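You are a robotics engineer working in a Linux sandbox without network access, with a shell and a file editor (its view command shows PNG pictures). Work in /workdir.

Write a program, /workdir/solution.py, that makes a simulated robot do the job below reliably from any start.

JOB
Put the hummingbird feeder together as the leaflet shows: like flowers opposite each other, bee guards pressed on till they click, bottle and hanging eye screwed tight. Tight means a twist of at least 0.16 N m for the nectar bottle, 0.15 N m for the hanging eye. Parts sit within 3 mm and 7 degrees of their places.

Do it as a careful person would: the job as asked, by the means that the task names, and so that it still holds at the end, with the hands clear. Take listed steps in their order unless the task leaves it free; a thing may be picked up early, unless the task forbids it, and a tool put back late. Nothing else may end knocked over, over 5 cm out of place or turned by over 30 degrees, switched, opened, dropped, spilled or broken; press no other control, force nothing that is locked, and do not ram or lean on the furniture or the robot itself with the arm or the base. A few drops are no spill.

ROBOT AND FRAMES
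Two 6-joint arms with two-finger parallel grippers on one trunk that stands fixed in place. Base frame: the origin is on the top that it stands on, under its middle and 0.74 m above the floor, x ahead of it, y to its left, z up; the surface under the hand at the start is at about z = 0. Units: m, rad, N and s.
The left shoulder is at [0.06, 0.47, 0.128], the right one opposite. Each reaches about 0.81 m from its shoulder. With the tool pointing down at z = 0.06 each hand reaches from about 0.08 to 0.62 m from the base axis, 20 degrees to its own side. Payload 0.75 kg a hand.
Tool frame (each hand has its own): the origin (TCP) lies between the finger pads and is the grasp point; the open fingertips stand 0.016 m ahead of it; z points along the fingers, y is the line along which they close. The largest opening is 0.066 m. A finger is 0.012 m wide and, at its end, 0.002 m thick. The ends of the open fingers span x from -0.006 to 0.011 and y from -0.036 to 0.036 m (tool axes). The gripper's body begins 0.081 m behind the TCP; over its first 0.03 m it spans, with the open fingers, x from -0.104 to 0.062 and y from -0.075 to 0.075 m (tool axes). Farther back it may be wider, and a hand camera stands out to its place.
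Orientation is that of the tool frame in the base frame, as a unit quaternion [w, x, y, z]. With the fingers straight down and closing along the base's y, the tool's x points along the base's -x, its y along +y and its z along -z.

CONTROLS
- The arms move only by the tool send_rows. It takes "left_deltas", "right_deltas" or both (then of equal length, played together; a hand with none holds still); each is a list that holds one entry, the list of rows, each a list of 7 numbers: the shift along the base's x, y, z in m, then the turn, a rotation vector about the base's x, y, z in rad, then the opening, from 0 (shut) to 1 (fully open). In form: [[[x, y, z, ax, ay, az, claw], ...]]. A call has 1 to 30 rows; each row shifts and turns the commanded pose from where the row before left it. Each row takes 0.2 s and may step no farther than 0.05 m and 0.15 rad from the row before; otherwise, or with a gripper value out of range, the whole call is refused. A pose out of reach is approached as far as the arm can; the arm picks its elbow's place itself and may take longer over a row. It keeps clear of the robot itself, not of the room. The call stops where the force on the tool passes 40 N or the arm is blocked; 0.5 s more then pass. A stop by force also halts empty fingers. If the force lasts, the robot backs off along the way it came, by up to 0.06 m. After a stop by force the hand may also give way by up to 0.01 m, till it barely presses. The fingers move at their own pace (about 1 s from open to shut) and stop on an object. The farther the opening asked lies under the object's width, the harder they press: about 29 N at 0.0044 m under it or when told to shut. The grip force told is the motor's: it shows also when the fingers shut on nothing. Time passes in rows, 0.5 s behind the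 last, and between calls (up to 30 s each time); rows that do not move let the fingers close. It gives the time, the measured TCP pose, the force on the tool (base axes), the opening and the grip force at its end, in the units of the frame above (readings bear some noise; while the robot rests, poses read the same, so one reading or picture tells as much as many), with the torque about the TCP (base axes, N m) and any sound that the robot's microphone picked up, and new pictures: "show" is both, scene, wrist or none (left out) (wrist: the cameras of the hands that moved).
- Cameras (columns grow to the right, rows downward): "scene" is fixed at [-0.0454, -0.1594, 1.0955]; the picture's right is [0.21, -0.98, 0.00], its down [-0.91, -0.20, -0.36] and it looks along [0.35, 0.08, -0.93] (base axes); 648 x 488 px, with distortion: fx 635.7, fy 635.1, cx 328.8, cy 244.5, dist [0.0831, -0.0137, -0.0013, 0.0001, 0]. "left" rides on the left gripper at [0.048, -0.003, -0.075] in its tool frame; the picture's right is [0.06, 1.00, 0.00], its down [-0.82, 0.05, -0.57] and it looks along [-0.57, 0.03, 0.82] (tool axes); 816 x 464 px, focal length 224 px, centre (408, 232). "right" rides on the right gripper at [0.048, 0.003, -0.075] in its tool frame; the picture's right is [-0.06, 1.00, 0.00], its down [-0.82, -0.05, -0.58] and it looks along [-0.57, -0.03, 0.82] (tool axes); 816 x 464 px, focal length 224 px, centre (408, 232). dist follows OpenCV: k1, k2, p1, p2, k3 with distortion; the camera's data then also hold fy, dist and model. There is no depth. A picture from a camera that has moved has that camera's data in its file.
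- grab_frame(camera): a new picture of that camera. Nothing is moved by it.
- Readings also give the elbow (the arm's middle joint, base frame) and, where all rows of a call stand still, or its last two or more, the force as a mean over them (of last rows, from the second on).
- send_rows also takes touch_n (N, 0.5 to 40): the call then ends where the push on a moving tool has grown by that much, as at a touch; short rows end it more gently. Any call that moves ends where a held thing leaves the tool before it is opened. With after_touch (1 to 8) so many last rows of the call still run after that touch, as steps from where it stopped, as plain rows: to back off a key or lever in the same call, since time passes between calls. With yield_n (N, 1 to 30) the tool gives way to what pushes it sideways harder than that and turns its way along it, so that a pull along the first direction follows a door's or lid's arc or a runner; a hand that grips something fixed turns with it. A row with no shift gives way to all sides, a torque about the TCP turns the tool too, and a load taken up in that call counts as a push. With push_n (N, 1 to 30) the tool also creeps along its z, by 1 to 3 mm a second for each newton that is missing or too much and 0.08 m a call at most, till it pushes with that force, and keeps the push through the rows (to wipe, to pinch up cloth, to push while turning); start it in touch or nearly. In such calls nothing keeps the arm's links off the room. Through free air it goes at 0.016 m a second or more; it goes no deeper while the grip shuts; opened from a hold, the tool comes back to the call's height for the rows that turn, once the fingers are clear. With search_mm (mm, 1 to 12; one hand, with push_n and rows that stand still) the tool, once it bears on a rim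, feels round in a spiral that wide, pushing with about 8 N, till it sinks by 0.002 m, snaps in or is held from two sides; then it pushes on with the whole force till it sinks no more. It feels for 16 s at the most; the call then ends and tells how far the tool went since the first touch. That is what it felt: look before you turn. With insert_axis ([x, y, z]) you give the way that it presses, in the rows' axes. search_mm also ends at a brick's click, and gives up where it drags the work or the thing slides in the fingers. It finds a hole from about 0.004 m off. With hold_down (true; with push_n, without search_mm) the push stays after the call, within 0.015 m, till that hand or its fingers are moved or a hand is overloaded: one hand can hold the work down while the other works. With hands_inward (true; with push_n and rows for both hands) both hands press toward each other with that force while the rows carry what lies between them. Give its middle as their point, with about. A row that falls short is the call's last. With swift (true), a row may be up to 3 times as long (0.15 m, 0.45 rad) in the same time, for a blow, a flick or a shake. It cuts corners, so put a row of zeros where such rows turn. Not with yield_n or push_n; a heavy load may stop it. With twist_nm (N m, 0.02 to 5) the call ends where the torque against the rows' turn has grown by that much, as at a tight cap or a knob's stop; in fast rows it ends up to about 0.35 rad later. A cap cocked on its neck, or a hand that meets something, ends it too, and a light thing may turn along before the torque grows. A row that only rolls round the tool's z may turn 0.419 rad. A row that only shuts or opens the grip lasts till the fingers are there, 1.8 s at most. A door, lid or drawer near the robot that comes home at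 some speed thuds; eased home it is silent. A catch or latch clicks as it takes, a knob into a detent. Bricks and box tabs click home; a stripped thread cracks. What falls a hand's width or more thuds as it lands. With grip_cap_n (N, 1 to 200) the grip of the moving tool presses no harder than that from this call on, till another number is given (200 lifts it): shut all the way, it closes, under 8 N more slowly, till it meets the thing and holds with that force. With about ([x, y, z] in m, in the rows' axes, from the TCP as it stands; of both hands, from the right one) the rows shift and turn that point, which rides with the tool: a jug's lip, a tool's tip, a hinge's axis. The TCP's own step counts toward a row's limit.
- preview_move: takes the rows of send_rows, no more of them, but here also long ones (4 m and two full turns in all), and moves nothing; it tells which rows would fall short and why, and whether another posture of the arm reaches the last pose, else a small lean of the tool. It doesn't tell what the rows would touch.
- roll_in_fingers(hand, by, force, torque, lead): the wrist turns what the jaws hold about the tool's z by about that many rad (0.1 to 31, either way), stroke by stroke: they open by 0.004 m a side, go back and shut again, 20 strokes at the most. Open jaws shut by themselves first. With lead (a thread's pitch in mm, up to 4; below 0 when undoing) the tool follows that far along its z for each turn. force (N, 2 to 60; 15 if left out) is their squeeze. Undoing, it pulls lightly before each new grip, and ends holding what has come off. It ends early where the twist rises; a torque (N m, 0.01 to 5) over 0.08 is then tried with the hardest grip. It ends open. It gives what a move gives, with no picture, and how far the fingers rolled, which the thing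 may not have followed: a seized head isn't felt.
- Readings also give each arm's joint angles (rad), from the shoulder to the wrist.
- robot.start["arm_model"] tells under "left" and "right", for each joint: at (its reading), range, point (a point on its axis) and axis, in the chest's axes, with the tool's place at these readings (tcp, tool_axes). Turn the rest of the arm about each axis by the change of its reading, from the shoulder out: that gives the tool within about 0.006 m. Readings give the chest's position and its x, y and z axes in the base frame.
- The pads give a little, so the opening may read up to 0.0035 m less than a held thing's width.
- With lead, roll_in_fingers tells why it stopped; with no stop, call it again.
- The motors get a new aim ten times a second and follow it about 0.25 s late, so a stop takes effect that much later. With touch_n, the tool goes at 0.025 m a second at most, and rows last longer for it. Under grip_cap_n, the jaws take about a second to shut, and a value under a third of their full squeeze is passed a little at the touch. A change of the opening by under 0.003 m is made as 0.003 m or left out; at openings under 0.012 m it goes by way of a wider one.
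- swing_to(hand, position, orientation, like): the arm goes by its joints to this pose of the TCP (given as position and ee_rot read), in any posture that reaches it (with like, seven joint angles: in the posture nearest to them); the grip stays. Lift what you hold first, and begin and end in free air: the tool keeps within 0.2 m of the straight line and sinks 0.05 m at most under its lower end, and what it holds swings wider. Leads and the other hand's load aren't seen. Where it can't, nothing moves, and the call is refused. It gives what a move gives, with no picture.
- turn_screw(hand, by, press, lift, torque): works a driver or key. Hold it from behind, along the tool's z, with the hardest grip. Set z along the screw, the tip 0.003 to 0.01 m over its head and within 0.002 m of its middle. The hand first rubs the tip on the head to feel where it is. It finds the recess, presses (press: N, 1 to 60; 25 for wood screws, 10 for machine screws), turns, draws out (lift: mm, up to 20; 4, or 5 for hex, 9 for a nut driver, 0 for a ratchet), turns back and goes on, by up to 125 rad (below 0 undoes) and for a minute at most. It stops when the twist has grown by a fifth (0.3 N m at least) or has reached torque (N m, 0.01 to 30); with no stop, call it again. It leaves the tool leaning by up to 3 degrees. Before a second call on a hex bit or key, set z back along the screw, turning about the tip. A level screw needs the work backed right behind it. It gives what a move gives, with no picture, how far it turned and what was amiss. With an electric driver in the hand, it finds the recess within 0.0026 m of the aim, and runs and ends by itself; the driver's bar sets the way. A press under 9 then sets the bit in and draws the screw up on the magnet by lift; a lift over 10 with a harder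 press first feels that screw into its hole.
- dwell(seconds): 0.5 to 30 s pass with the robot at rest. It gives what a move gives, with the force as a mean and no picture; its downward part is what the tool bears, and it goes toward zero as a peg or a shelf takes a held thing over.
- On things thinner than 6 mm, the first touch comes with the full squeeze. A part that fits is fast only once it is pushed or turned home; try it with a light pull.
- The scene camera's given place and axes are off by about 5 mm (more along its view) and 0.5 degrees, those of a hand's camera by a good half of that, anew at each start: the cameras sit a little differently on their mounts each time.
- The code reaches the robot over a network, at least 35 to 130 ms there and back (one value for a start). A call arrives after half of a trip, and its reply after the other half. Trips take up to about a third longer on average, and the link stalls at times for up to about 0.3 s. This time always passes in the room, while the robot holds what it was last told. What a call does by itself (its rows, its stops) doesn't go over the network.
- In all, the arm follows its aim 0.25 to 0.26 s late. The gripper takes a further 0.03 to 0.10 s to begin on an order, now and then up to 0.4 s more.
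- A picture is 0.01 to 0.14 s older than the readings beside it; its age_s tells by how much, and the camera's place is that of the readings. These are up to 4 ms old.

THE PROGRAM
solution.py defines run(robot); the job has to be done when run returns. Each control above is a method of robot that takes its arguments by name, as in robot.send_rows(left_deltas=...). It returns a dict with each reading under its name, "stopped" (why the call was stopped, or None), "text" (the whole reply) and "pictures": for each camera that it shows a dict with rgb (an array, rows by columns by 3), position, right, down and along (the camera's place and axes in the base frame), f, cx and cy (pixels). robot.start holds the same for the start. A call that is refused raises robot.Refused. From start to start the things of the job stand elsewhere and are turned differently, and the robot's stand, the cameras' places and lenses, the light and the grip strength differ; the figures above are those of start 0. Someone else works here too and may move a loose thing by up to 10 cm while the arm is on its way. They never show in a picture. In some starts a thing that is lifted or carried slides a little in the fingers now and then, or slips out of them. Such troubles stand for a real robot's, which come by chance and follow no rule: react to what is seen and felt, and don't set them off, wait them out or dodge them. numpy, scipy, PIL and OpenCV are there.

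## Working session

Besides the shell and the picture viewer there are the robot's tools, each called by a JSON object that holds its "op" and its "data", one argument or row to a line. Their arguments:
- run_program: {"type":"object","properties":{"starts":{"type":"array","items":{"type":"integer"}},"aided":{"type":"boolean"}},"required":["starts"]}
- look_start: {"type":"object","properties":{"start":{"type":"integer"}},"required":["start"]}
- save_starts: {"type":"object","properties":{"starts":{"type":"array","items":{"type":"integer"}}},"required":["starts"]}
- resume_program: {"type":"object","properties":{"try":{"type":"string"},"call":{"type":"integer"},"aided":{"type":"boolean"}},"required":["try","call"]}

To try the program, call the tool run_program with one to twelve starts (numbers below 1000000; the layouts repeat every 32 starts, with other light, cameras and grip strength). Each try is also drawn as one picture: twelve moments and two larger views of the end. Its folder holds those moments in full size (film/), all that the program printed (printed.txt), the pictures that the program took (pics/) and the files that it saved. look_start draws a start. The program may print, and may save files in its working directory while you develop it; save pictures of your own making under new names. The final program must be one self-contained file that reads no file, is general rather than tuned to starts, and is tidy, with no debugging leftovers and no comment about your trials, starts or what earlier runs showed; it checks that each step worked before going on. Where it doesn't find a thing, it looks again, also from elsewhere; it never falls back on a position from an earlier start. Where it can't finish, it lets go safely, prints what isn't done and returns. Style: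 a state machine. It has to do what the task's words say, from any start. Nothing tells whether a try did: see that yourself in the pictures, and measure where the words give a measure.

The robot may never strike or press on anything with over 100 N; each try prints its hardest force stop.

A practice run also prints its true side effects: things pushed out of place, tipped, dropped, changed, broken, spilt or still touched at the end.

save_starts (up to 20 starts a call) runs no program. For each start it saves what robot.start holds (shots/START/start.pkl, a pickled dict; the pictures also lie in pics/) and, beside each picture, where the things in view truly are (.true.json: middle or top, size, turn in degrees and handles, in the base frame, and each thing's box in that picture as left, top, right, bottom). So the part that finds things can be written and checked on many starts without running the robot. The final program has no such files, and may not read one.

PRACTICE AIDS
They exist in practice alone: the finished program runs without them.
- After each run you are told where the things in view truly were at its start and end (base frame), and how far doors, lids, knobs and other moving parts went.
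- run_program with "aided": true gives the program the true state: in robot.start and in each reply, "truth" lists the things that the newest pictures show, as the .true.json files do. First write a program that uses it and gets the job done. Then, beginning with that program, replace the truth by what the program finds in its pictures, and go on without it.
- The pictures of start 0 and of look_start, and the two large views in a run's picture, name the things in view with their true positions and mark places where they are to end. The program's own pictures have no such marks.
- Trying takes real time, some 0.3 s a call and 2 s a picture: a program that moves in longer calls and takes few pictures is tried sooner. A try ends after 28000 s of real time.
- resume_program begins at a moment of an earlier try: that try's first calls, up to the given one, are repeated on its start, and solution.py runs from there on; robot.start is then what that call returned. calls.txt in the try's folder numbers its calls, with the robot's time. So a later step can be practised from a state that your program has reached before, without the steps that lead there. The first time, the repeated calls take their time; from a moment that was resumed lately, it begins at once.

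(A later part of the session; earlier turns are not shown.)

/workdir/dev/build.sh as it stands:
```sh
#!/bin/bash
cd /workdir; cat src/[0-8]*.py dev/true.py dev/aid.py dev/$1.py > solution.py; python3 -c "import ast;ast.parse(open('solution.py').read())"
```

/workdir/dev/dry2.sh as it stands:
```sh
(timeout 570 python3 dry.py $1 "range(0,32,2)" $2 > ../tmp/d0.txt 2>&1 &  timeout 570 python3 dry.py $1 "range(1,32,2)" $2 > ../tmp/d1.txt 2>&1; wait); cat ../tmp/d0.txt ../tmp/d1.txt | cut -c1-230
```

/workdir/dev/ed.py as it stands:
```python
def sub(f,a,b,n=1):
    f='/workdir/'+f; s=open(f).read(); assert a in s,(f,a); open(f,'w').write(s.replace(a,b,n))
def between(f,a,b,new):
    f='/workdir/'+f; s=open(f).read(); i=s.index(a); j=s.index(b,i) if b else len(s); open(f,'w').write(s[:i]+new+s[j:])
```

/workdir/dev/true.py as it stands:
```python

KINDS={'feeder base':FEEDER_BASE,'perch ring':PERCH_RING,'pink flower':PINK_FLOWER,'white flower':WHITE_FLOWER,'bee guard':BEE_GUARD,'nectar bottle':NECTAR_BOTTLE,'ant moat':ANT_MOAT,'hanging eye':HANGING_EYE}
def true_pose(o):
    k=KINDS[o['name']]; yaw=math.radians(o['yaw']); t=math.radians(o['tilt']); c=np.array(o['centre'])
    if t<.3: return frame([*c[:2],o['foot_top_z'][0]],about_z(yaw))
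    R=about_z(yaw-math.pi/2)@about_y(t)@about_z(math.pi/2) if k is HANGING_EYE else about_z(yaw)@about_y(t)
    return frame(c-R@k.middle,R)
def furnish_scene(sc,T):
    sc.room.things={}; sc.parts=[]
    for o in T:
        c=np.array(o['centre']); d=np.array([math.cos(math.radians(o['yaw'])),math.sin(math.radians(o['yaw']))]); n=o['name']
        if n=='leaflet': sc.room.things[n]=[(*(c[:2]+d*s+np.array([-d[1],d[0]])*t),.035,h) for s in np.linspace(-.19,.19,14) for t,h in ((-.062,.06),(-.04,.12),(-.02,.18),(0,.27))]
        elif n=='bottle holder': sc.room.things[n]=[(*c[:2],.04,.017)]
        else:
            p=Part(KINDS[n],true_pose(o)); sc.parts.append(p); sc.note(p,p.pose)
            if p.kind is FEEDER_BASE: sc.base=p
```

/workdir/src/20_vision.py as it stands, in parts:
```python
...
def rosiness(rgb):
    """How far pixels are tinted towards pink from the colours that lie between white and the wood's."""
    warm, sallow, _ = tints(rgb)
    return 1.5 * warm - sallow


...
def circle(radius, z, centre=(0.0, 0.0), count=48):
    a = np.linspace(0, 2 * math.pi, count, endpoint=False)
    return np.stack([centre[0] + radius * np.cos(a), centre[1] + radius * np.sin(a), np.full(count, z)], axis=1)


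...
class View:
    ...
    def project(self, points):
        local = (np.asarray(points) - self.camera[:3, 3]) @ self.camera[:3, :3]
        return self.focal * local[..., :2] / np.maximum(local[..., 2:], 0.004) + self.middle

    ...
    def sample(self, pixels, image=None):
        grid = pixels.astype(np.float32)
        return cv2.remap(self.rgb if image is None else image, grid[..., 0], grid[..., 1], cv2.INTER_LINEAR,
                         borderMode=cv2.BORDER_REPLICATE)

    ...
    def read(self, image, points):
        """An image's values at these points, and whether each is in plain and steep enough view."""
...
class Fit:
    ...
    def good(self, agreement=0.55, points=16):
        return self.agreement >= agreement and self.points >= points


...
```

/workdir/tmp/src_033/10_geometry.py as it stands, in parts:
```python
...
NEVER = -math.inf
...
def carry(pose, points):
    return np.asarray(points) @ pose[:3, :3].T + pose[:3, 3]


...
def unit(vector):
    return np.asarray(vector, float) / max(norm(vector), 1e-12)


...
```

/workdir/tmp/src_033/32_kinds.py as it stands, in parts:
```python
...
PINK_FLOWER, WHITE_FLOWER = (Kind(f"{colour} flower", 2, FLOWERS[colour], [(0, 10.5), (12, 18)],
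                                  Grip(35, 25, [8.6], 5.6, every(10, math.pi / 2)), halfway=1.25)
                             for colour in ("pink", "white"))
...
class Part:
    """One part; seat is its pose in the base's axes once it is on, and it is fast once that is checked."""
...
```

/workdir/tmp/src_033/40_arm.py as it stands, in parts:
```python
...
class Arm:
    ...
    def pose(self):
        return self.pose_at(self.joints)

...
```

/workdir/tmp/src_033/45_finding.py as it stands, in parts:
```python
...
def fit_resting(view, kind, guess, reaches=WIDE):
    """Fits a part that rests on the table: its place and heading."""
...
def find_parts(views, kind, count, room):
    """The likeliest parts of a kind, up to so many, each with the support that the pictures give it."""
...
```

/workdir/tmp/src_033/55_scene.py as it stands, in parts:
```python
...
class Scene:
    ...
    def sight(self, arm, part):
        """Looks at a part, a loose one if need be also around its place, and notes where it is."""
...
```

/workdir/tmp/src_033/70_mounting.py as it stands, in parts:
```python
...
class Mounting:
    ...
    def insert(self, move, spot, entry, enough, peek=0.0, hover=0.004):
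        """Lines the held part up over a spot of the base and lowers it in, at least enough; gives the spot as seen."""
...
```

```bash
cd /workdir; cat > tmp/p.py <<'E'
import sys; sys.path.insert(0,'/workdir/dev')
from ed import *
between('src/45_finding.py','def support(views, part):','def find_parts(','''def looks_pink(sights):
    """Whether a flower is pink, over all its weighted views and poses, since glare may bleach it in some."""
    tops = ((weight, view.sample(view.project(carry(pose, circle(0.01, 0.012)))[None])) for weight, view, pose in sights)
    return sum(weight * (np.median(rosiness(top)) - 0.095) for weight, top in tops) > 0


def support(views, part):
    """How far the pictures that should show a part bear it out, and the part as the best of them has it.

    A plain picture from right above outweighs the slanting ones, in which glare may hide the part.
    """
    total, overhead, sights = 0.0, NEVER, []
    for view in views:
        seen = view.read(view.hidden, carry(part.pose, part.kind.hull))[1].mean()
        if seen > 0.4:
            found = fit_resting(view, part.kind, part.pose)
            steep = unit(view.camera[:3, 3] - part.pose[:3, 3])[2]
            total += (found.agreement - 0.4) * seen * steep ** 2
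            if steep > 0.93 and found.good(0.6):
                overhead = max(overhead, min(found.agreement - 0.55, 0.25) * seen)
            sights.append((found.agreement ** 2 * seen * steep, view, found.pose))
    if part.kind in (PINK_FLOWER, WHITE_FLOWER) and looks_pink(sights) != (part.kind is PINK_FLOWER):
        return NEVER, part
    best = max([(0.0, None, part.pose)] + sights, key=lambda sight: sight[0])
    return max(total, overhead), Part(part.kind, best[2])


''')
E
python3 tmp/p.py; grep -n "NEVER =" src/*; awk 'length>120{print FILENAME":"FNR}' src/*.py
```

```text
src/10_geometry.py:21:NEVER = -math.inf
src/45_finding.py:180
```

```bash
cd /workdir; cat > tmp/p.py <<'E'
import sys; sys.path.insert(0,'/workdir/dev')
from ed import *
sub('src/45_finding.py','''    tops = ((weight, view.sample(view.project(carry(pose, circle(0.01, 0.012)))[None])) for weight, view, pose in sights)
''','''    petals = circle(0.01, 0.012)
    tops = ((weight, view.sample(view.project(carry(pose, petals))[None])) for weight, view, pose in sights)
''')
E
python3 tmp/p.py; cd dev; export OMP_NUM_THREADS=1; (timeout 570 python3 sv2.py $(ls ../runs | grep -E '^(033|031)') > ../tmp/s1.txt 2>&1 &  timeout 570 python3 sv2.py $(ls ../runs | grep -E '^(029|028)') > ../tmp/s2.txt 2>&1; wait); cat ../tmp/s1.txt ../tmp/s2.txt
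```

```text
031_start148 missing 0 [] holder 2 [np.False_, np.True_, np.True_, np.True_, np.True_]
031_start149 missing 0 [('perch ring', 8, np.True_), ('pink flower', 11, np.True_), ('white flower', 10, np.True_), ('bee guard', 10, np.True_)] holder 10 [np.False_, np.True_, np.True_, np.True_, np.True_]
031_start150 missing 0 [] holder 4 [np.False_, np.True_, np.True_, np.True_, np.True_]
031_start151 missing 0 [('perch ring', 11, np.True_), ('bottle', 9, np.False_), ('pink flower', 10, np.True_), ('white flower', 8, np.True_)] holder 9 [np.False_, np.True_, np.True_, np.True_, np.True_]
031_start152 missing 0 [] holder 4 [np.False_, np.True_, np.True_, np.True_, np.True_]
031_start154 missing 0 [('white flower', 8, np.True_), ('white flower', 8, np.True_), ('bee guard', 8, np.True_)] holder 8 [np.False_, np.True_, np.True_, np.True_, np.True_]
031_start155 missing 1 [] holder 4 [np.False_, np.True_, np.True_, np.True_]
031_start156 missing 0 [] holder 3 [np.False_, np.True_, np.True_, np.True_, np.True_]
031_start157 missing 0 [('pink flower', 12, np.True_)] holder 10 [np.False_, np.True_, np.True_, np.True_, np.True_]
031_start158 missing 0 [('bee guard', 9, np.True_)] holder 6 [np.False_, np.True_, np.True_, np.True_, np.True_]
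031_start164 missing 0 [('pink flower', 11, np.True_)] holder 5 [np.False_, np.True_, np.True_, np.True_, np.True_]
031_start167 missing 0 [] holder 4 [np.False_, np.True_, np.True_, np.True_, np.True_]
033_start196 missing 0 [('pink flower', 11, np.True_), ('white flower', 8, np.True_)] holder 7 [np.False_, np.True_, np.True_, np.True_, np.True_]
033_start204 missing 0 [] holder 2 [np.False_, np.True_, np.True_, np.True_, np.True_]
033_start205 missing 0 [] holder 2 [np.False_, np.True_, np.True_, np.True_, np.True_]
033_start206 missing 1 [('ant moat', 8, np.True_), ('pink flower', 9, np.True_), ('bee guard', 10, np.True_), ('bee guard', 9, np.True_), ('bee guard', 8, np.True_)] holder 7 [np.False_, np.True_, np.True_, np.True_]
033_start207 missing 0 [] holder 2 [np.False_, np.True_, np.True_, np.True_, np.True_]
033_start208 missing 0 [('white flower', 9, np.True_), ('hanging eye', 9, np.False_)] holder 9 [np.False_, np.True_, np.True_, np.True_, np.True_]
033_start209 missing 0 [] holder 4 [np.False_, np.True_, np.True_, np.True_, np.True_]
033_start210 missing 1 [] holder 1 [np.False_, np.True_, np.True_, np.True_, np.True_]
033_start211 missing 0 [('ant moat', 8, np.True_), ('pink flower', 11, np.True_), ('pink flower', 10, np.True_), ('white flower', 13, np.True_), ('bee guard', 13, np.True_), ('bee guard', 14, np.True_), ('hanging eye', 11, np.False_)] holder 10 [np.False_, np.True_, np.True_, np.True_, np.True_]
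033_start212 missing 0 [] holder 2 [np.False_, np.True_, np.True_, np.True_, np.True_]
033_start213 missing 0 [('pink flower', 10, np.True_)] holder 5 [np.False_, np.True_, np.True_, np.True_, np.True_]
033_start214 missing 0 [] holder 2 [np.False_, np.True_, np.True_, np.True_, np.True_]
028_start100 missing 0 [('pink flower', 15, np.True_), ('white flower', 10, np.True_)] holder 9 [np.False_, np.True_, np.True_, np.True_, np.True_]
028_start103 missing 0 [] holder 2 [np.False_, np.True_, np.True_, np.True_, np.True_]
028_start105 missing 0 [('perch ring', 9, np.True_), ('bottle', 9, np.False_), ('white flower', 8, np.True_), ('bee guard', 10, np.True_), ('bee guard', 13, np.True_), ('hanging eye', 11, np.False_)] holder 9 [np.False_, np.True_, np.True_, np.True_, np.True_]
028_start106 missing 0 [] holder 7 [np.False_, np.True_, np.True_, np.True_, np.True_]
028_start107 missing 0 [('bottle', 9, np.False_), ('ant moat', 10, np.True_), ('pink flower', 12, np.True_), ('white flower', 10, np.True_), ('bee guard', 10, np.True_), ('bee guard', 13, np.True_), ('hanging eye', 8, np.False_)] holder 9 [np.False_, np.True_, np.True_, np.True_, np.True_]
028_start109 missing 0 [] holder 2 [np.False_, np.True_, np.True_, np.True_, np.True_]
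028_start110 missing 0 [('bottle', 9, np.False_), ('ant moat', 9, np.True_), ('pink flower', 8, np.True_), ('pink flower', 9, np.True_), ('bee guard', 10, np.True_), ('bee guard', 10, np.True_)] holder 7 [np.False_, np.True_, np.True_, np.True_, np.True_]
028_start114 missing 1 [] holder 1 [np.False_, np.True_, np.True_, np.True_, np.True_]
028_start121 missing 0 [] holder 4 [np.False_, np.True_, np.True_, np.True_, np.True_]
028_start123 missing 1 [] holder 2 [np.False_, np.True_, np.True_, np.True_]
028_start127 missing 0 [('ant moat', 10, np.True_)] holder 4 [np.False_, np.True_, np.True_, np.True_, np.True_]
028_start98 missing 0 [] holder 3 [np.False_, np.True_, np.True_, np.True_, np.True_]
029_start128 missing 0 [('ant moat', 9, np.True_)] holder 4 [np.False_, np.True_, np.True_, np.True_, np.True_]
029_start129 missing 0 [] holder 5 [np.False_, np.True_, np.True_, np.True_, np.True_]
029_start131 missing 0 [] holder 3 [np.True_, np.True_, np.True_, np.True_, np.True_]
029_start132 missing 0 [('pink flower', 11, np.True_)] holder 7 [np.False_, np.True_, np.True_, np.True_, np.True_]
029_start133 missing 0 [] holder 2 [np.False_, np.True_, np.True_, np.True_, np.True_]
029_start134 missing 0 [] holder 1 [np.False_, np.True_, np.True_, np.True_, np.True_]
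029_start136 missing 0 [] holder 4 [np.False_, np.True_, np.True_, np.True_, np.True_]
029_start140 missing 0 [] holder 2 [np.False_, np.True_, np.True_, np.True_, np.True_]
029_start143 missing 0 [] holder 1 [np.False_, np.True_, np.True_, np.True_, np.True_]
029_start144 missing 0 [] holder 5 [np.False_, np.True_, np.True_, np.True_, np.True_]
029_start145 missing 0 [] holder 6 [np.False_, np.True_, np.True_, np.True_, np.True_]
029_start147 missing 0 [('white flower', 10, np.True_), ('bee guard', 9, np.True_), ('bee guard', 8, np.True_)] holder 7 [np.False_, np.True_, np.True_, np.True_, np.True_]
```

```bash
cd /workdir; cp -r src tmp/src_034; cd dev; export OMP_NUM_THREADS=1; timeout 500 bash dry2.sh "[0]" 19 2>&1 | tail -5; cd ..; bash dev/build.sh full; cat dev/full.py; df -h /workdir | tail -1
```

```text
moves 16.5 18
7 0 10 2s riL bo10> TROUBLE no loose bee guard is to be seen base [ 0.187 -0.019]
moves 15.6875 18

/dev/vda        252G   23G   59G  28% /
```

{"op": "run_program", "data": {
  "starts": [207,215,216,217,218,219,220,221,222,223,224,225],
  "aided": true
}}

```text
start 207: the program ran to its end; ended at 920 s after 603 calls; force stops 1, the hardest at 40 N; side effects: none; picture: runs/034_start207/film.png
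truly, at the start (base frame, m): feeder base middle [0.299, 0.104, 0.028], turned 7.0 degrees; perch ring middle [0.303, 0.342, 0.006], turned -75.0 degrees; white flower middle [0.297, -0.023, 0.006], turned -49.0 degrees; pink flower middle [0.068, -0.09, 0.006], turned -163.0 degrees; white flower middle [0.318, -0.295, 0.006], turned 169.0 degrees; pink flower middle [0.209, -0.165, 0.006], turned 135.0 degrees; ant moat middle [0.458, -0.022, 0.009], turned 178.0 degrees; bee guard middle [0.241, -0.086, 0.007], turned 99.0 degrees; bee guard middle [0.238, -0.023, 0.007], turned -129.0 degrees; bee guard middle [0.321, -0.214, 0.007], turned 165.0 degrees; bee guard middle [0.151, -0.25, 0.007], turned -30.0 degrees; nectar bottle middle [0.318, -0.422, 0.029], turned -12.0 degrees; hanging eye middle [0.473, 0.083, 0.008], turned 114.0 degrees; bottle holder middle [0.435, -0.14, 0.009], turned -90.0 degrees; leaflet middle [0.625, 0.064, 0.133], turned -93.0 degrees
truly, at the end (base frame, m): feeder base middle [0.464, -0.309, 0.028], turned 1.0 degrees; perch ring middle [0.464, -0.308, 0.018], turned -179.0 degrees; white flower middle [0.427, -0.348, 0.04], turned -101.0 degrees; pink flower middle [0.501, -0.346, 0.04], turned -171.0 degrees; white flower middle [0.501, -0.27, 0.04], turned 100.0 degrees; pink flower middle [0.425, -0.272, 0.04], turned -171.0 degrees; ant moat middle [0.463, -0.31, 0.165], turned -24.0 degrees; bee guard middle [0.427, -0.347, 0.054], turned 121.0 degrees; bee guard middle [0.501, -0.271, 0.054], turned -143.0 degrees; bee guard middle [0.426, -0.272, 0.054], turned 26.0 degrees; nectar bottle middle [0.464, -0.309, 0.105], turned -26.0 degrees; hanging eye middle [0.464, -0.309, 0.19], turned 154.0 degrees; bottle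 holder middle [0.435, -0.14, 0.009], turned -90.0 degrees
The feeder is put together.

start 215: the program ran to its end; ended at 980 s after 627 calls; force stops 0; side effects: none; picture: runs/034_start215/film.png
truly, at the start (base frame, m): feeder base middle [0.221, 0.075, 0.028], turned -9.0 degrees; perch ring middle [0.332, 0.349, 0.006], turned 91.0 degrees; white flower middle [0.228, -0.192, 0.006], turned 156.0 degrees; pink flower middle [0.353, -0.146, 0.006], turned 38.0 degrees; white flower middle [0.439, 0.004, 0.006], turned 151.0 degrees; pink flower middle [0.401, 0.188, 0.006], turned 102.0 degrees; ant moat middle [0.343, -0.304, 0.009], turned -127.0 degrees; bee guard middle [0.179, -0.31, 0.007], turned 127.0 degrees; bee guard middle [0.289, -0.145, 0.007], turned -156.0 degrees; bee guard middle [0.175, -0.118, 0.007], turned -31.0 degrees; bee guard middle [0.302, -0.04, 0.007], turned -97.0 degrees; nectar bottle middle [0.375, -0.415, 0.029], turned 18.0 degrees; hanging eye middle [0.359, -0.011, 0.008], turned -82.0 degrees; bottle holder middle [0.435, -0.14, 0.009], turned -90.0 degrees; leaflet middle [0.616, -0.065, 0.133], turned -96.0 degrees
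truly, at the end (base frame, m): feeder base middle [0.188, -0.049, 0.028], turned -34.0 degrees; perch ring middle [0.187, -0.049, 0.018], turned 103.0 degrees; white flower middle [0.24, -0.039, 0.04], turned 64.0 degrees; pink flower middle [0.179, 0.003, 0.04], turned -20.0 degrees; white flower middle [0.135, -0.059, 0.04], turned 138.0 degrees; pink flower middle [0.196, -0.101, 0.04], turned -172.0 degrees; ant moat middle [0.188, -0.05, 0.165], turned 127.0 degrees; bee guard middle [0.24, -0.039, 0.054], turned 90.0 degrees; bee guard middle [0.178, 0.003, 0.054], turned -46.0 degrees; bee guard middle [0.136, -0.059, 0.054], turned 166.0 degrees; bee guard middle [0.198, -0.101, 0.054], turned -176.0 degrees; nectar bottle middle [0.188, -0.049, 0.105], turned 16.0 degrees; hanging eye middle [0.188, -0.049, 0.19], turned 4.0 degrees; bottle holder middle [0.435, -0.14, 0.009], turned -90.0 degrees
The feeder is put together.

start 216: the program ran to its end; ended at 1102 s after 667 calls; force stops 1, the hardest at 40 N; side effects: none; picture: runs/034_start216/film.png
truly, at the start (base frame, m): feeder base middle [0.213, 0.041, 0.028], turned -138.0 degrees; perch ring middle [0.313, 0.42, 0.006], turned -120.0 degrees; white flower middle [0.328, -0.219, 0.006], turned -48.0 degrees; pink flower middle [0.373, 0.156, 0.006], turned -95.0 degrees; white flower middle [0.197, -0.176, 0.006], turned -100.0 degrees; pink flower middle [0.154, -0.292, 0.006], turned 49.0 degrees; ant moat middle [0.586, -0.295, 0.009], turned -125.0 degrees; bee guard middle [0.111, -0.225, 0.007], turned -155.0 degrees; bee guard middle [0.26, -0.216, 0.007], turned 32.0 degrees; bee guard middle [0.389, -0.209, 0.007], turned -142.0 degrees; bee guard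 middle [0.314, -0.299, 0.007], turned 179.0 degrees; nectar bottle middle [0.433, -0.032, 0.029], turned 22.0 degrees; hanging eye middle [0.441, 0.115, 0.008], turned 68.0 degrees; bottle holder middle [0.435, -0.14, 0.009], turned -90.0 degrees; leaflet middle [0.625, 0.058, 0.133], turned -89.0 degrees
truly, at the end (base frame, m): feeder base middle [0.177, -0.068, 0.028], turned -162.0 degrees; perch ring middle [0.176, -0.067, 0.018], turned -27.0 degrees; white flower middle [0.223, -0.091, 0.04], turned 175.0 degrees; pink flower middle [0.153, -0.116, 0.04], turned -39.0 degrees; white flower middle [0.129, -0.043, 0.04], turned 140.0 degrees; pink flower middle [0.201, -0.019, 0.04], turned 50.0 degrees; ant moat middle [0.177, -0.068, 0.165], turned -67.0 degrees; bee guard middle [0.201, -0.02, 0.054], turned -167.0 degrees; bee guard middle [0.13, -0.044, 0.054], turned -168.0 degrees; bee guard middle [0.153, -0.115, 0.054], turned 120.0 degrees; bee guard middle [0.224, -0.091, 0.054], turned 151.0 degrees; nectar bottle middle [0.177, -0.068, 0.105], turned 13.0 degrees; hanging eye middle [0.177, -0.068, 0.19], turned 5.0 degrees; bottle holder middle [0.435, -0.14, 0.009], turned -90.0 degrees
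The feeder is put together.

start 217: the program ran to its end; ended at 1111 s after 672 calls; force stops 0; side effects: none; picture: runs/034_start217/film.png
truly, at the start (base frame, m): feeder base middle [0.173, -0.162, 0.028], turned -177.0 degrees; perch ring middle [0.349, 0.341, 0.006], turned -131.0 degrees; white flower middle [0.184, -0.017, 0.006], turned 73.0 degrees; pink flower middle [0.394, 0.11, 0.006], turned 42.0 degrees; white flower middle [0.288, -0.299, 0.006], turned 35.0 degrees; pink flower middle [0.394, -0.086, 0.006], turned 67.0 degrees; ant moat middle [0.14, -0.342, 0.009], turned -34.0 degrees; bee guard middle [0.396, -0.277, 0.007], turned -72.0 degrees; bee guard middle [0.272, -0.429, 0.007], turned 89.0 degrees; bee guard middle [0.243, -0.023, 0.007], turned -178.0 degrees; bee guard middle [0.344, -0.165, 0.007], turned -147.0 degrees; nectar bottle middle [0.468, -0.348, 0.029], turned -102.0 degrees; hanging eye middle [0.355, 0.016, 0.008], turned 48.0 degrees; leaflet middle [0.622, -0.03, 0.133], turned -93.0 degrees; bottle holder middle [0.435, -0.19, 0.009], turned -90.0 degrees
truly, at the end (base frame, m): feeder base middle [0.136, -0.128, 0.028], turned 147.0 degrees; perch ring middle [0.136, -0.129, 0.018], turned 56.0 degrees; white flower middle [0.126, -0.077, 0.04], turned -51.0 degrees; pink flower middle [0.083, -0.139, 0.04], turned 147.0 degrees; white flower middle [0.146, -0.18, 0.04], turned -166.0 degrees; pink flower middle [0.187, -0.117, 0.04], turned 144.0 degrees; ant moat middle [0.136, -0.129, 0.165], turned -58.0 degrees; bee guard middle [0.187, -0.118, 0.054], turned -67.0 degrees; bee guard middle [0.146, -0.18, 0.054], turned -10.0 degrees; bee guard middle [0.125, -0.076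, 0.054], turned -113.0 degrees; bee guard middle [0.084, -0.139, 0.054], turned 27.0 degrees; nectar bottle middle [0.136, -0.128, 0.105], turned -150.0 degrees; hanging eye middle [0.136, -0.128, 0.19], turned -13.0 degrees; bottle holder middle [0.435, -0.188, 0.009], turned -91.0 degrees
RING: the white flower is not where it was
BOTTLE: the right arm was stopped: stopped in row 13 (right hand): the held thing left the tool; the commanded pose is now the measured one
The feeder is put together.

start 218: the program ran to its end; ended at 990 s after 621 calls; force stops 0; side effects: none; picture: runs/034_start218/film.png
truly, at the start (base frame, m): feeder base middle [0.295, 0.018, 0.028], turned 1.0 degrees; perch ring middle [0.305, 0.282, 0.006], turned 102.0 degrees; white flower middle [0.293, -0.354, 0.006], turned -112.0 degrees; pink flower middle [0.149, -0.115, 0.006], turned -85.0 degrees; white flower middle [0.414, -0.477, 0.006], turned -143.0 degrees; pink flower middle [0.273, -0.279, 0.006], turned -97.0 degrees; ant moat middle [0.537, -0.287, 0.009], turned 19.0 degrees; bee guard middle [0.162, -0.246, 0.007], turned 43.0 degrees; bee guard middle [0.415, -0.391, 0.007], turned 176.0 degrees; bee guard middle [0.375, -0.263, 0.007], turned 69.0 degrees; bee guard middle [0.454, -0.124, 0.007], turned -178.0 degrees; nectar bottle middle [0.277, -0.165, 0.029], turned 6.0 degrees; hanging eye middle [0.469, -0.002, 0.008], turned -13.0 degrees; bottle holder middle [0.435, -0.19, 0.009], turned -90.0 degrees; leaflet middle [0.629, -0.013, 0.133], turned -89.0 degrees
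truly, at the end (base frame, m): feeder base middle [0.306, -0.115, 0.028], turned -22.0 degrees; perch ring middle [0.307, -0.115, 0.018], turned -22.0 degrees; white flower middle [0.355, -0.094, 0.04], turned -106.0 degrees; pink flower middle [0.327, -0.163, 0.04], turned 165.0 degrees; white flower middle [0.258, -0.137, 0.04], turned -61.0 degrees; pink flower middle [0.285, -0.067, 0.04], turned -121.0 degrees; ant moat middle [0.306, -0.116, 0.165], turned 13.0 degrees; bee guard middle [0.327, -0.163, 0.054], turned -146.0 degrees; bee guard middle [0.285, -0.066, 0.054], turned -69.0 degrees; bee guard middle [0.355, -0.094, 0.054], turned 95.0 degrees; bee guard middle [0.257, -0.135, 0.054], turned 98.0 degrees; nectar bottle middle [0.306, -0.115, 0.105], turned -15.0 degrees; hanging eye middle [0.306, -0.115, 0.19], turned -27.0 degrees; bottle holder middle [0.435, -0.19, 0.009], turned -90.0 degrees
The feeder is put together.

start 219: the program ran to its end; ended at 1757 s after 937 calls; force stops 0; side effects: none; picture: runs/034_start219/film.png
truly, at the start (base frame, m): feeder base middle [0.208, -0.082, 0.028], turned 160.0 degrees; perch ring middle [0.237, 0.299, 0.006], turned -19.0 degrees; white flower middle [0.119, -0.289, 0.006], turned -14.0 degrees; pink flower middle [0.215, -0.247, 0.006], turned 56.0 degrees; white flower middle [0.243, -0.379, 0.006], turned 35.0 degrees; pink flower middle [0.357, 0.056, 0.006], turned 64.0 degrees; ant moat middle [0.473, -0.277, 0.009], turned 88.0 degrees; bee guard middle [0.357, -0.329, 0.007], turned 25.0 degrees; bee guard middle [0.426, -0.046, 0.007], turned -156.0 degrees; bee guard middle [0.301, -0.349, 0.007], turned -127.0 degrees; bee guard middle [0.325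, -0.237, 0.007], turned 54.0 degrees; nectar bottle middle [0.464, -0.089, 0.029], turned 64.0 degrees; hanging eye middle [0.439, 0.056, 0.008], turned -71.0 degrees; bottle holder middle [0.435, -0.19, 0.009], turned -90.0 degrees
truly, at the end (base frame, m): feeder base middle [0.214, -0.077, 0.028], turned 80.0 degrees; perch ring middle [0.214, -0.077, 0.018], turned -10.0 degrees; white flower middle [0.244, -0.121, 0.04], turned -145.0 degrees; pink flower middle [0.258, -0.047, 0.04], turned -55.0 degrees; white flower middle [0.183, -0.033, 0.04], turned 141.0 degrees; pink flower middle [0.172, -0.108, 0.04], turned 6.0 degrees; ant moat middle [0.214, -0.077, 0.165], turned 36.0 degrees; bee guard middle [0.257, -0.046, 0.054], turned 62.0 degrees; bee guard middle [0.171, -0.108, 0.054], turned -147.0 degrees; bee guard middle [0.244, -0.12, 0.054], turned 178.0 degrees; bee guard middle [0.183, -0.034, 0.054], turned 120.0 degrees; nectar bottle middle [0.214, -0.077, 0.105], turned -169.0 degrees; hanging eye middle [0.214, -0.077, 0.19], turned 27.0 degrees; bottle holder middle [0.435, -0.19, 0.009], turned -90.0 degrees
FLOWERS: the base is not where it was
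GUARDS: the bee guard does not go in
GUARDS: no loose bee guard is to be seen
MOAT: the ant moat is not where it was
The feeder is put together.

start 220: the program ran to its end; ended at 991 s after 607 calls; force stops 1, the hardest at 40 N; side effects: none; picture: runs/034_start220/film.png
truly, at the start (base frame, m): feeder base middle [0.285, -0.037, 0.028], turned -75.0 degrees; perch ring middle [0.288, 0.302, 0.006], turned -119.0 degrees; white flower middle [0.279, -0.171, 0.006], turned 62.0 degrees; pink flower middle [0.094, -0.238, 0.006], turned 85.0 degrees; white flower middle [0.172, -0.27, 0.006], turned -61.0 degrees; pink flower middle [0.117, -0.024, 0.006], turned -135.0 degrees; ant moat middle [0.35, -0.448, 0.009], turned 28.0 degrees; bee guard middle [0.285, -0.246, 0.007], turned 133.0 degrees; bee guard middle [0.205, -0.216, 0.007], turned 154.0 degrees; bee guard middle [0.026, -0.244, 0.007], turned 122.0 degrees; bee guard middle [0.413, -0.352, 0.007], turned -2.0 degrees; nectar bottle middle [0.513, -0.407, 0.029], turned -137.0 degrees; hanging eye middle [0.427, 0.028, 0.008], turned -33.0 degrees; bottle holder middle [0.385, -0.24, 0.009], turned -90.0 degrees; leaflet middle [0.575, -0.042, 0.133], turned -89.0 degrees
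truly, at the end (base frame, m): feeder base middle [0.271, -0.095, 0.028], turned -96.0 degrees; perch ring middle [0.27, -0.095, 0.018], turned 40.0 degrees; white flower middle [0.23, -0.127, 0.04], turned 84.0 degrees; pink flower middle [0.237, -0.054, 0.04], turned 143.0 degrees; white flower middle [0.312, -0.063, 0.04], turned -92.0 degrees; pink flower middle [0.305, -0.136, 0.04], turned 46.0 degrees; ant moat middle [0.272, -0.095, 0.165], turned -68.0 degrees; bee guard middle [0.304, -0.136, 0.054], turned 83.0 degrees; bee guard middle [0.238, -0.054, 0.054], turned -77.0 degrees; bee guard middle [0.312, -0.062, 0.054], turned 65.0 degrees; bee guard middle [0.23, -0.128, 0.054], turned 173.0 degrees; nectar bottle middle [0.271, -0.095, 0.105], turned -8.0 degrees; hanging eye middle [0.271, -0.095, 0.19], turned -176.0 degrees; bottle holder middle [0.385, -0.24, 0.009], turned -90.0 degrees
The feeder is put together.

start 221: the program ran to its end; ended at 947 s after 606 calls; force stops 1, the hardest at 40 N; side effects: none; picture: runs/034_start221/film.png
truly, at the start (base frame, m): feeder base middle [0.336, -0.014, 0.028], turned -85.0 degrees; perch ring middle [0.386, 0.304, 0.006], turned 13.0 degrees; white flower middle [0.306, -0.176, 0.006], turned -90.0 degrees; pink flower middle [0.201, -0.159, 0.006], turned 145.0 degrees; white flower middle [0.246, -0.328, 0.006], turned -147.0 degrees; pink flower middle [0.471, -0.011, 0.006], turned -170.0 degrees; ant moat middle [0.106, -0.067, 0.009], turned 84.0 degrees; bee guard middle [0.33, -0.241, 0.007], turned -14.0 degrees; bee guard middle [0.409, -0.31, 0.007], turned 126.0 degrees; bee guard middle [0.397, -0.361, 0.007], turned -6.0 degrees; bee guard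 middle [0.318, -0.439, 0.007], turned -64.0 degrees; nectar bottle middle [0.253, -0.417, 0.029], turned -171.0 degrees; hanging eye middle [0.332, 0.128, 0.008], turned 49.0 degrees; bottle holder middle [0.435, -0.19, 0.009], turned -90.0 degrees; leaflet middle [0.635, 0.001, 0.133], turned -89.0 degrees
truly, at the end (base frame, m): feeder base middle [0.298, -0.107, 0.028], turned -113.0 degrees; perch ring middle [0.298, -0.107, 0.018], turned -23.0 degrees; white flower middle [0.249, -0.128, 0.04], turned -61.0 degrees; pink flower middle [0.277, -0.057, 0.04], turned 164.0 degrees; white flower middle [0.346, -0.086, 0.04], turned 147.0 degrees; pink flower middle [0.318, -0.157, 0.04], turned -90.0 degrees; ant moat middle [0.297, -0.107, 0.165], turned -113.0 degrees; bee guard middle [0.318, -0.156, 0.054], turned -87.0 degrees; bee guard middle [0.249, -0.127, 0.054], turned -68.0 degrees; bee guard middle [0.347, -0.087, 0.054], turned 14.0 degrees; bee guard middle [0.278, -0.058, 0.054], turned 120.0 degrees; nectar bottle middle [0.298, -0.107, 0.105], turned -16.0 degrees; hanging eye middle [0.298, -0.107, 0.19], turned 153.0 degrees; bottle holder middle [0.435, -0.19, 0.009], turned -90.0 degrees
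The feeder is put together.

start 222: the program ran to its end; ended at 985 s after 603 calls; force stops 1, the hardest at 40 N; side effects: none; picture: runs/034_start222/film.png
truly, at the start (base frame, m): feeder base middle [0.199, 0.072, 0.028], turned -101.0 degrees; perch ring middle [0.379, 0.37, 0.006], turned -93.0 degrees; white flower middle [0.228, -0.1, 0.006], turned 53.0 degrees; pink flower middle [0.346, 0.105, 0.006], turned -19.0 degrees; white flower middle [0.206, -0.299, 0.006], turned 123.0 degrees; pink flower middle [0.276, -0.285, 0.006], turned 157.0 degrees; ant moat middle [0.278, -0.202, 0.009], turned 30.0 degrees; bee guard middle [0.503, -0.324, 0.007], turned -177.0 degrees; bee guard middle [0.332, -0.263, 0.007], turned -90.0 degrees; bee guard middle [0.357, 0.007, 0.007], turned -151.0 degrees; bee guard middle [0.456, -0.298, 0.007], turned -97.0 degrees; nectar bottle middle [0.467, -0.068, 0.029], turned 66.0 degrees; hanging eye middle [0.157, -0.112, 0.008], turned 131.0 degrees; bottle holder middle [0.435, -0.19, 0.009], turned -90.0 degrees; leaflet middle [0.622, -0.038, 0.133], turned -90.0 degrees
truly, at the end (base frame, m): feeder base middle [0.185, -0.048, 0.028], turned -118.0 degrees; perch ring middle [0.185, -0.047, 0.018], turned 153.0 degrees; white flower middle [0.235, -0.034, 0.04], turned -73.0 degrees; pink flower middle [0.201, -0.098, 0.04], turned 52.0 degrees; white flower middle [0.134, -0.065, 0.04], turned -105.0 degrees; pink flower middle [0.168, 0.003, 0.04], turned 162.0 degrees; ant moat middle [0.184, -0.049, 0.165], turned -133.0 degrees; bee guard middle [0.134, -0.063, 0.054], turned 26.0 degrees; bee guard middle [0.235, -0.032, 0.054], turned -74.0 degrees; bee guard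 middle [0.2, -0.099, 0.054], turned -164.0 degrees; bee guard middle [0.169, 0.003, 0.054], turned 2.0 degrees; nectar bottle middle [0.185, -0.048, 0.105], turned -137.0 degrees; hanging eye middle [0.185, -0.048, 0.19], turned -169.0 degrees; bottle holder middle [0.435, -0.19, 0.009], turned -90.0 degrees
FLOWERS: the base is not where it was
The feeder is put together.

start 223: the program ran to its end; ended at 1116 s after 709 calls; force stops 0; side effects: none; picture: runs/034_start223/film.png
truly, at the start (base frame, m): feeder base middle [0.384, 0.023, 0.028], turned 94.0 degrees; perch ring middle [0.27, 0.349, 0.006], turned -107.0 degrees; white flower middle [0.243, 0.178, 0.006], turned 135.0 degrees; pink flower middle [0.234, -0.004, 0.006], turned -119.0 degrees; white flower middle [0.566, -0.281, 0.006], turned 57.0 degrees; pink flower middle [0.174, -0.172, 0.006], turned -163.0 degrees; ant moat middle [0.388, -0.419, 0.009], turned -138.0 degrees; bee guard middle [0.137, -0.001, 0.007], turned 87.0 degrees; bee guard middle [0.266, -0.06, 0.007], turned -14.0 degrees; bee guard middle [0.421, -0.279, 0.007], turned -141.0 degrees; bee guard middle [0.365, -0.313, 0.007], turned -93.0 degrees; nectar bottle middle [0.327, -0.182, 0.029], turned 20.0 degrees; hanging eye middle [0.406, 0.142, 0.008], turned 75.0 degrees; leaflet middle [0.625, 0.024, 0.133], turned -92.0 degrees; bottle holder middle [0.435, -0.19, 0.009], turned -90.0 degrees
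truly, at the end (base frame, m): feeder base middle [0.472, -0.411, 0.028], turned 80.0 degrees; perch ring middle [0.473, -0.411, 0.018], turned 80.0 degrees; white flower middle [0.503, -0.455, 0.04], turned -34.0 degrees; pink flower middle [0.428, -0.442, 0.04], turned -97.0 degrees; white flower middle [0.442, -0.369, 0.04], turned -70.0 degrees; pink flower middle [0.515, -0.381, 0.04], turned 160.0 degrees; ant moat middle [0.472, -0.41, 0.165], turned -22.0 degrees; bee guard middle [0.503, -0.455, 0.054], turned 9.0 degrees; bee guard middle [0.442, -0.367, 0.054], turned 106.0 degrees; bee guard middle [0.516, -0.381, 0.054], turned -108.0 degrees; bee guard middle [0.429, -0.441, 0.054], turned 113.0 degrees; nectar bottle middle [0.472, -0.411, 0.105], turned -50.0 degrees; hanging eye middle [0.472, -0.411, 0.19], turned 125.0 degrees; bottle holder middle [0.435, -0.19, 0.009], turned -90.0 degrees
RING: the left arm was stopped: stopped in row 4 (left hand): the held thing left the tool; the commanded pose is now the measured one
FLOWERS: the base is not where it was
The feeder is put together.

start 224: the program ran to its end; ended at 1052 s after 651 calls; force stops 0; side effects: none; picture: runs/034_start224/film.png
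truly, at the start (base frame, m): feeder base middle [0.302, -0.023, 0.028], turned 95.0 degrees; perch ring middle [0.296, 0.344, 0.006], turned -104.0 degrees; white flower middle [0.1, -0.079, 0.006], turned -7.0 degrees; pink flower middle [0.45, 0.114, 0.006], turned -123.0 degrees; white flower middle [0.344, -0.413, 0.006], turned 137.0 degrees; pink flower middle [0.477, -0.026, 0.006], turned 4.0 degrees; bee guard middle [0.414, -0.079, 0.007], turned 69.0 degrees; bee guard middle [0.495, -0.284, 0.007], turned 37.0 degrees; bee guard middle [0.334, -0.278, 0.007], turned 136.0 degrees; bee guard middle [0.338, -0.324, 0.007], turned -41.0 degrees; nectar bottle middle [0.191, -0.298, 0.029], turned 150.0 degrees; hanging eye middle [0.362, 0.102, 0.008], turned -105.0 degrees; bottle holder middle [0.435, -0.19, 0.009], turned -90.0 degrees; leaflet middle [0.629, 0.006, 0.133], turned -89.0 degrees
truly, at the end (base frame, m): feeder base middle [0.259, -0.101, 0.028], turned 29.0 degrees; perch ring middle [0.26, -0.102, 0.018], turned 29.0 degrees; white flower middle [0.209, -0.088, 0.04], turned -57.0 degrees; pink flower middle [0.246, -0.152, 0.04], turned 18.0 degrees; white flower middle [0.31, -0.117, 0.04], turned -138.0 degrees; pink flower middle [0.273, -0.052, 0.04], turned -120.0 degrees; ant moat middle [0.26, -0.102, 0.165], turned 98.0 degrees; bee guard middle [0.209, -0.086, 0.054], turned 17.0 degrees; bee guard middle [0.244, -0.152, 0.054], turned -66.0 degrees; bee guard middle [0.274, -0.051, 0.054], turned -153.0 degrees; bee guard middle [0.31, -0.116, 0.054], turned -59.0 degrees; nectar bottle middle [0.259, -0.101, 0.105], turned -44.0 degrees; hanging eye middle [0.259, -0.101, 0.19], turned 79.0 degrees; bottle holder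 middle [0.435, -0.19, 0.009], turned -90.0 degrees
MOAT: the bottle is not where it was
The feeder is put together.

start 225: the program ran to its end; ended at 1049 s after 656 calls; force stops 1, the hardest at 40 N; side effects: none; picture: runs/034_start225/film.png
truly, at the start (base frame, m): feeder base middle [0.32, 0.0, 0.028], turned -90.0 degrees; perch ring middle [0.279, 0.307, 0.006], turned 16.0 degrees; white flower middle [0.189, 0.063, 0.006], turned -92.0 degrees; pink flower middle [0.434, -0.003, 0.006], turned -87.0 degrees; white flower middle [0.289, -0.239, 0.006], turned -82.0 degrees; pink flower middle [0.462, -0.368, 0.006], turned 122.0 degrees; ant moat middle [0.391, -0.327, 0.009], turned 92.0 degrees; bee guard middle [0.463, -0.283, 0.007], turned 41.0 degrees; bee guard middle [0.425, -0.055, 0.007], turned -99.0 degrees; bee guard middle [0.164, -0.135, 0.007], turned -56.0 degrees; bee guard middle [0.177, -0.055, 0.007], turned -160.0 degrees; nectar bottle middle [0.155, -0.335, 0.029], turned 155.0 degrees; hanging eye middle [0.346, -0.113, 0.008], turned -90.0 degrees; bottle holder middle [0.435, -0.19, 0.009], turned -90.0 degrees; leaflet middle [0.625, -0.02, 0.133], turned -90.0 degrees
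truly, at the end (base frame, m): feeder base middle [0.313, -0.115, 0.028], turned -110.0 degrees; perch ring middle [0.312, -0.115, 0.018], turned -155.0 degrees; white flower middle [0.336, -0.163, 0.04], turned -19.0 degrees; pink flower middle [0.36, -0.092, 0.04], turned 153.0 degrees; white flower middle [0.292, -0.067, 0.04], turned -48.0 degrees; pink flower middle [0.264, -0.137, 0.04], turned 156.0 degrees; ant moat middle [0.313, -0.115, 0.165], turned -70.0 degrees; bee guard middle [0.336, -0.163, 0.054], turned -27.0 degrees; bee guard middle [0.265, -0.137, 0.054], turned -118.0 degrees; bee guard middle [0.291, -0.067, 0.054], turned 56.0 degrees; bee guard middle [0.361, -0.093, 0.054], turned -133.0 degrees; nectar bottle middle [0.313, -0.115, 0.105], turned -5.0 degrees; hanging eye middle [0.313, -0.115, 0.19], turned 137.0 degrees; bottle holder middle [0.435, -0.19, 0.009], turned -90.0 degrees
The feeder is put together.
```

```bash
cd /workdir; cat dev/tr.sh
```

```text
# tr.sh run nth-trouble lines-before [filter]
grep -v "${4:-zzz}" /workdir/runs/$1/log.txt | cut -c1-165 | awk -v N=$2 -v B=$3 '{L[NR]=$0} /TROUBLE/{c++; if(c==N){for(i=NR-B;i<=NR;i++)print L[i]}}'
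```

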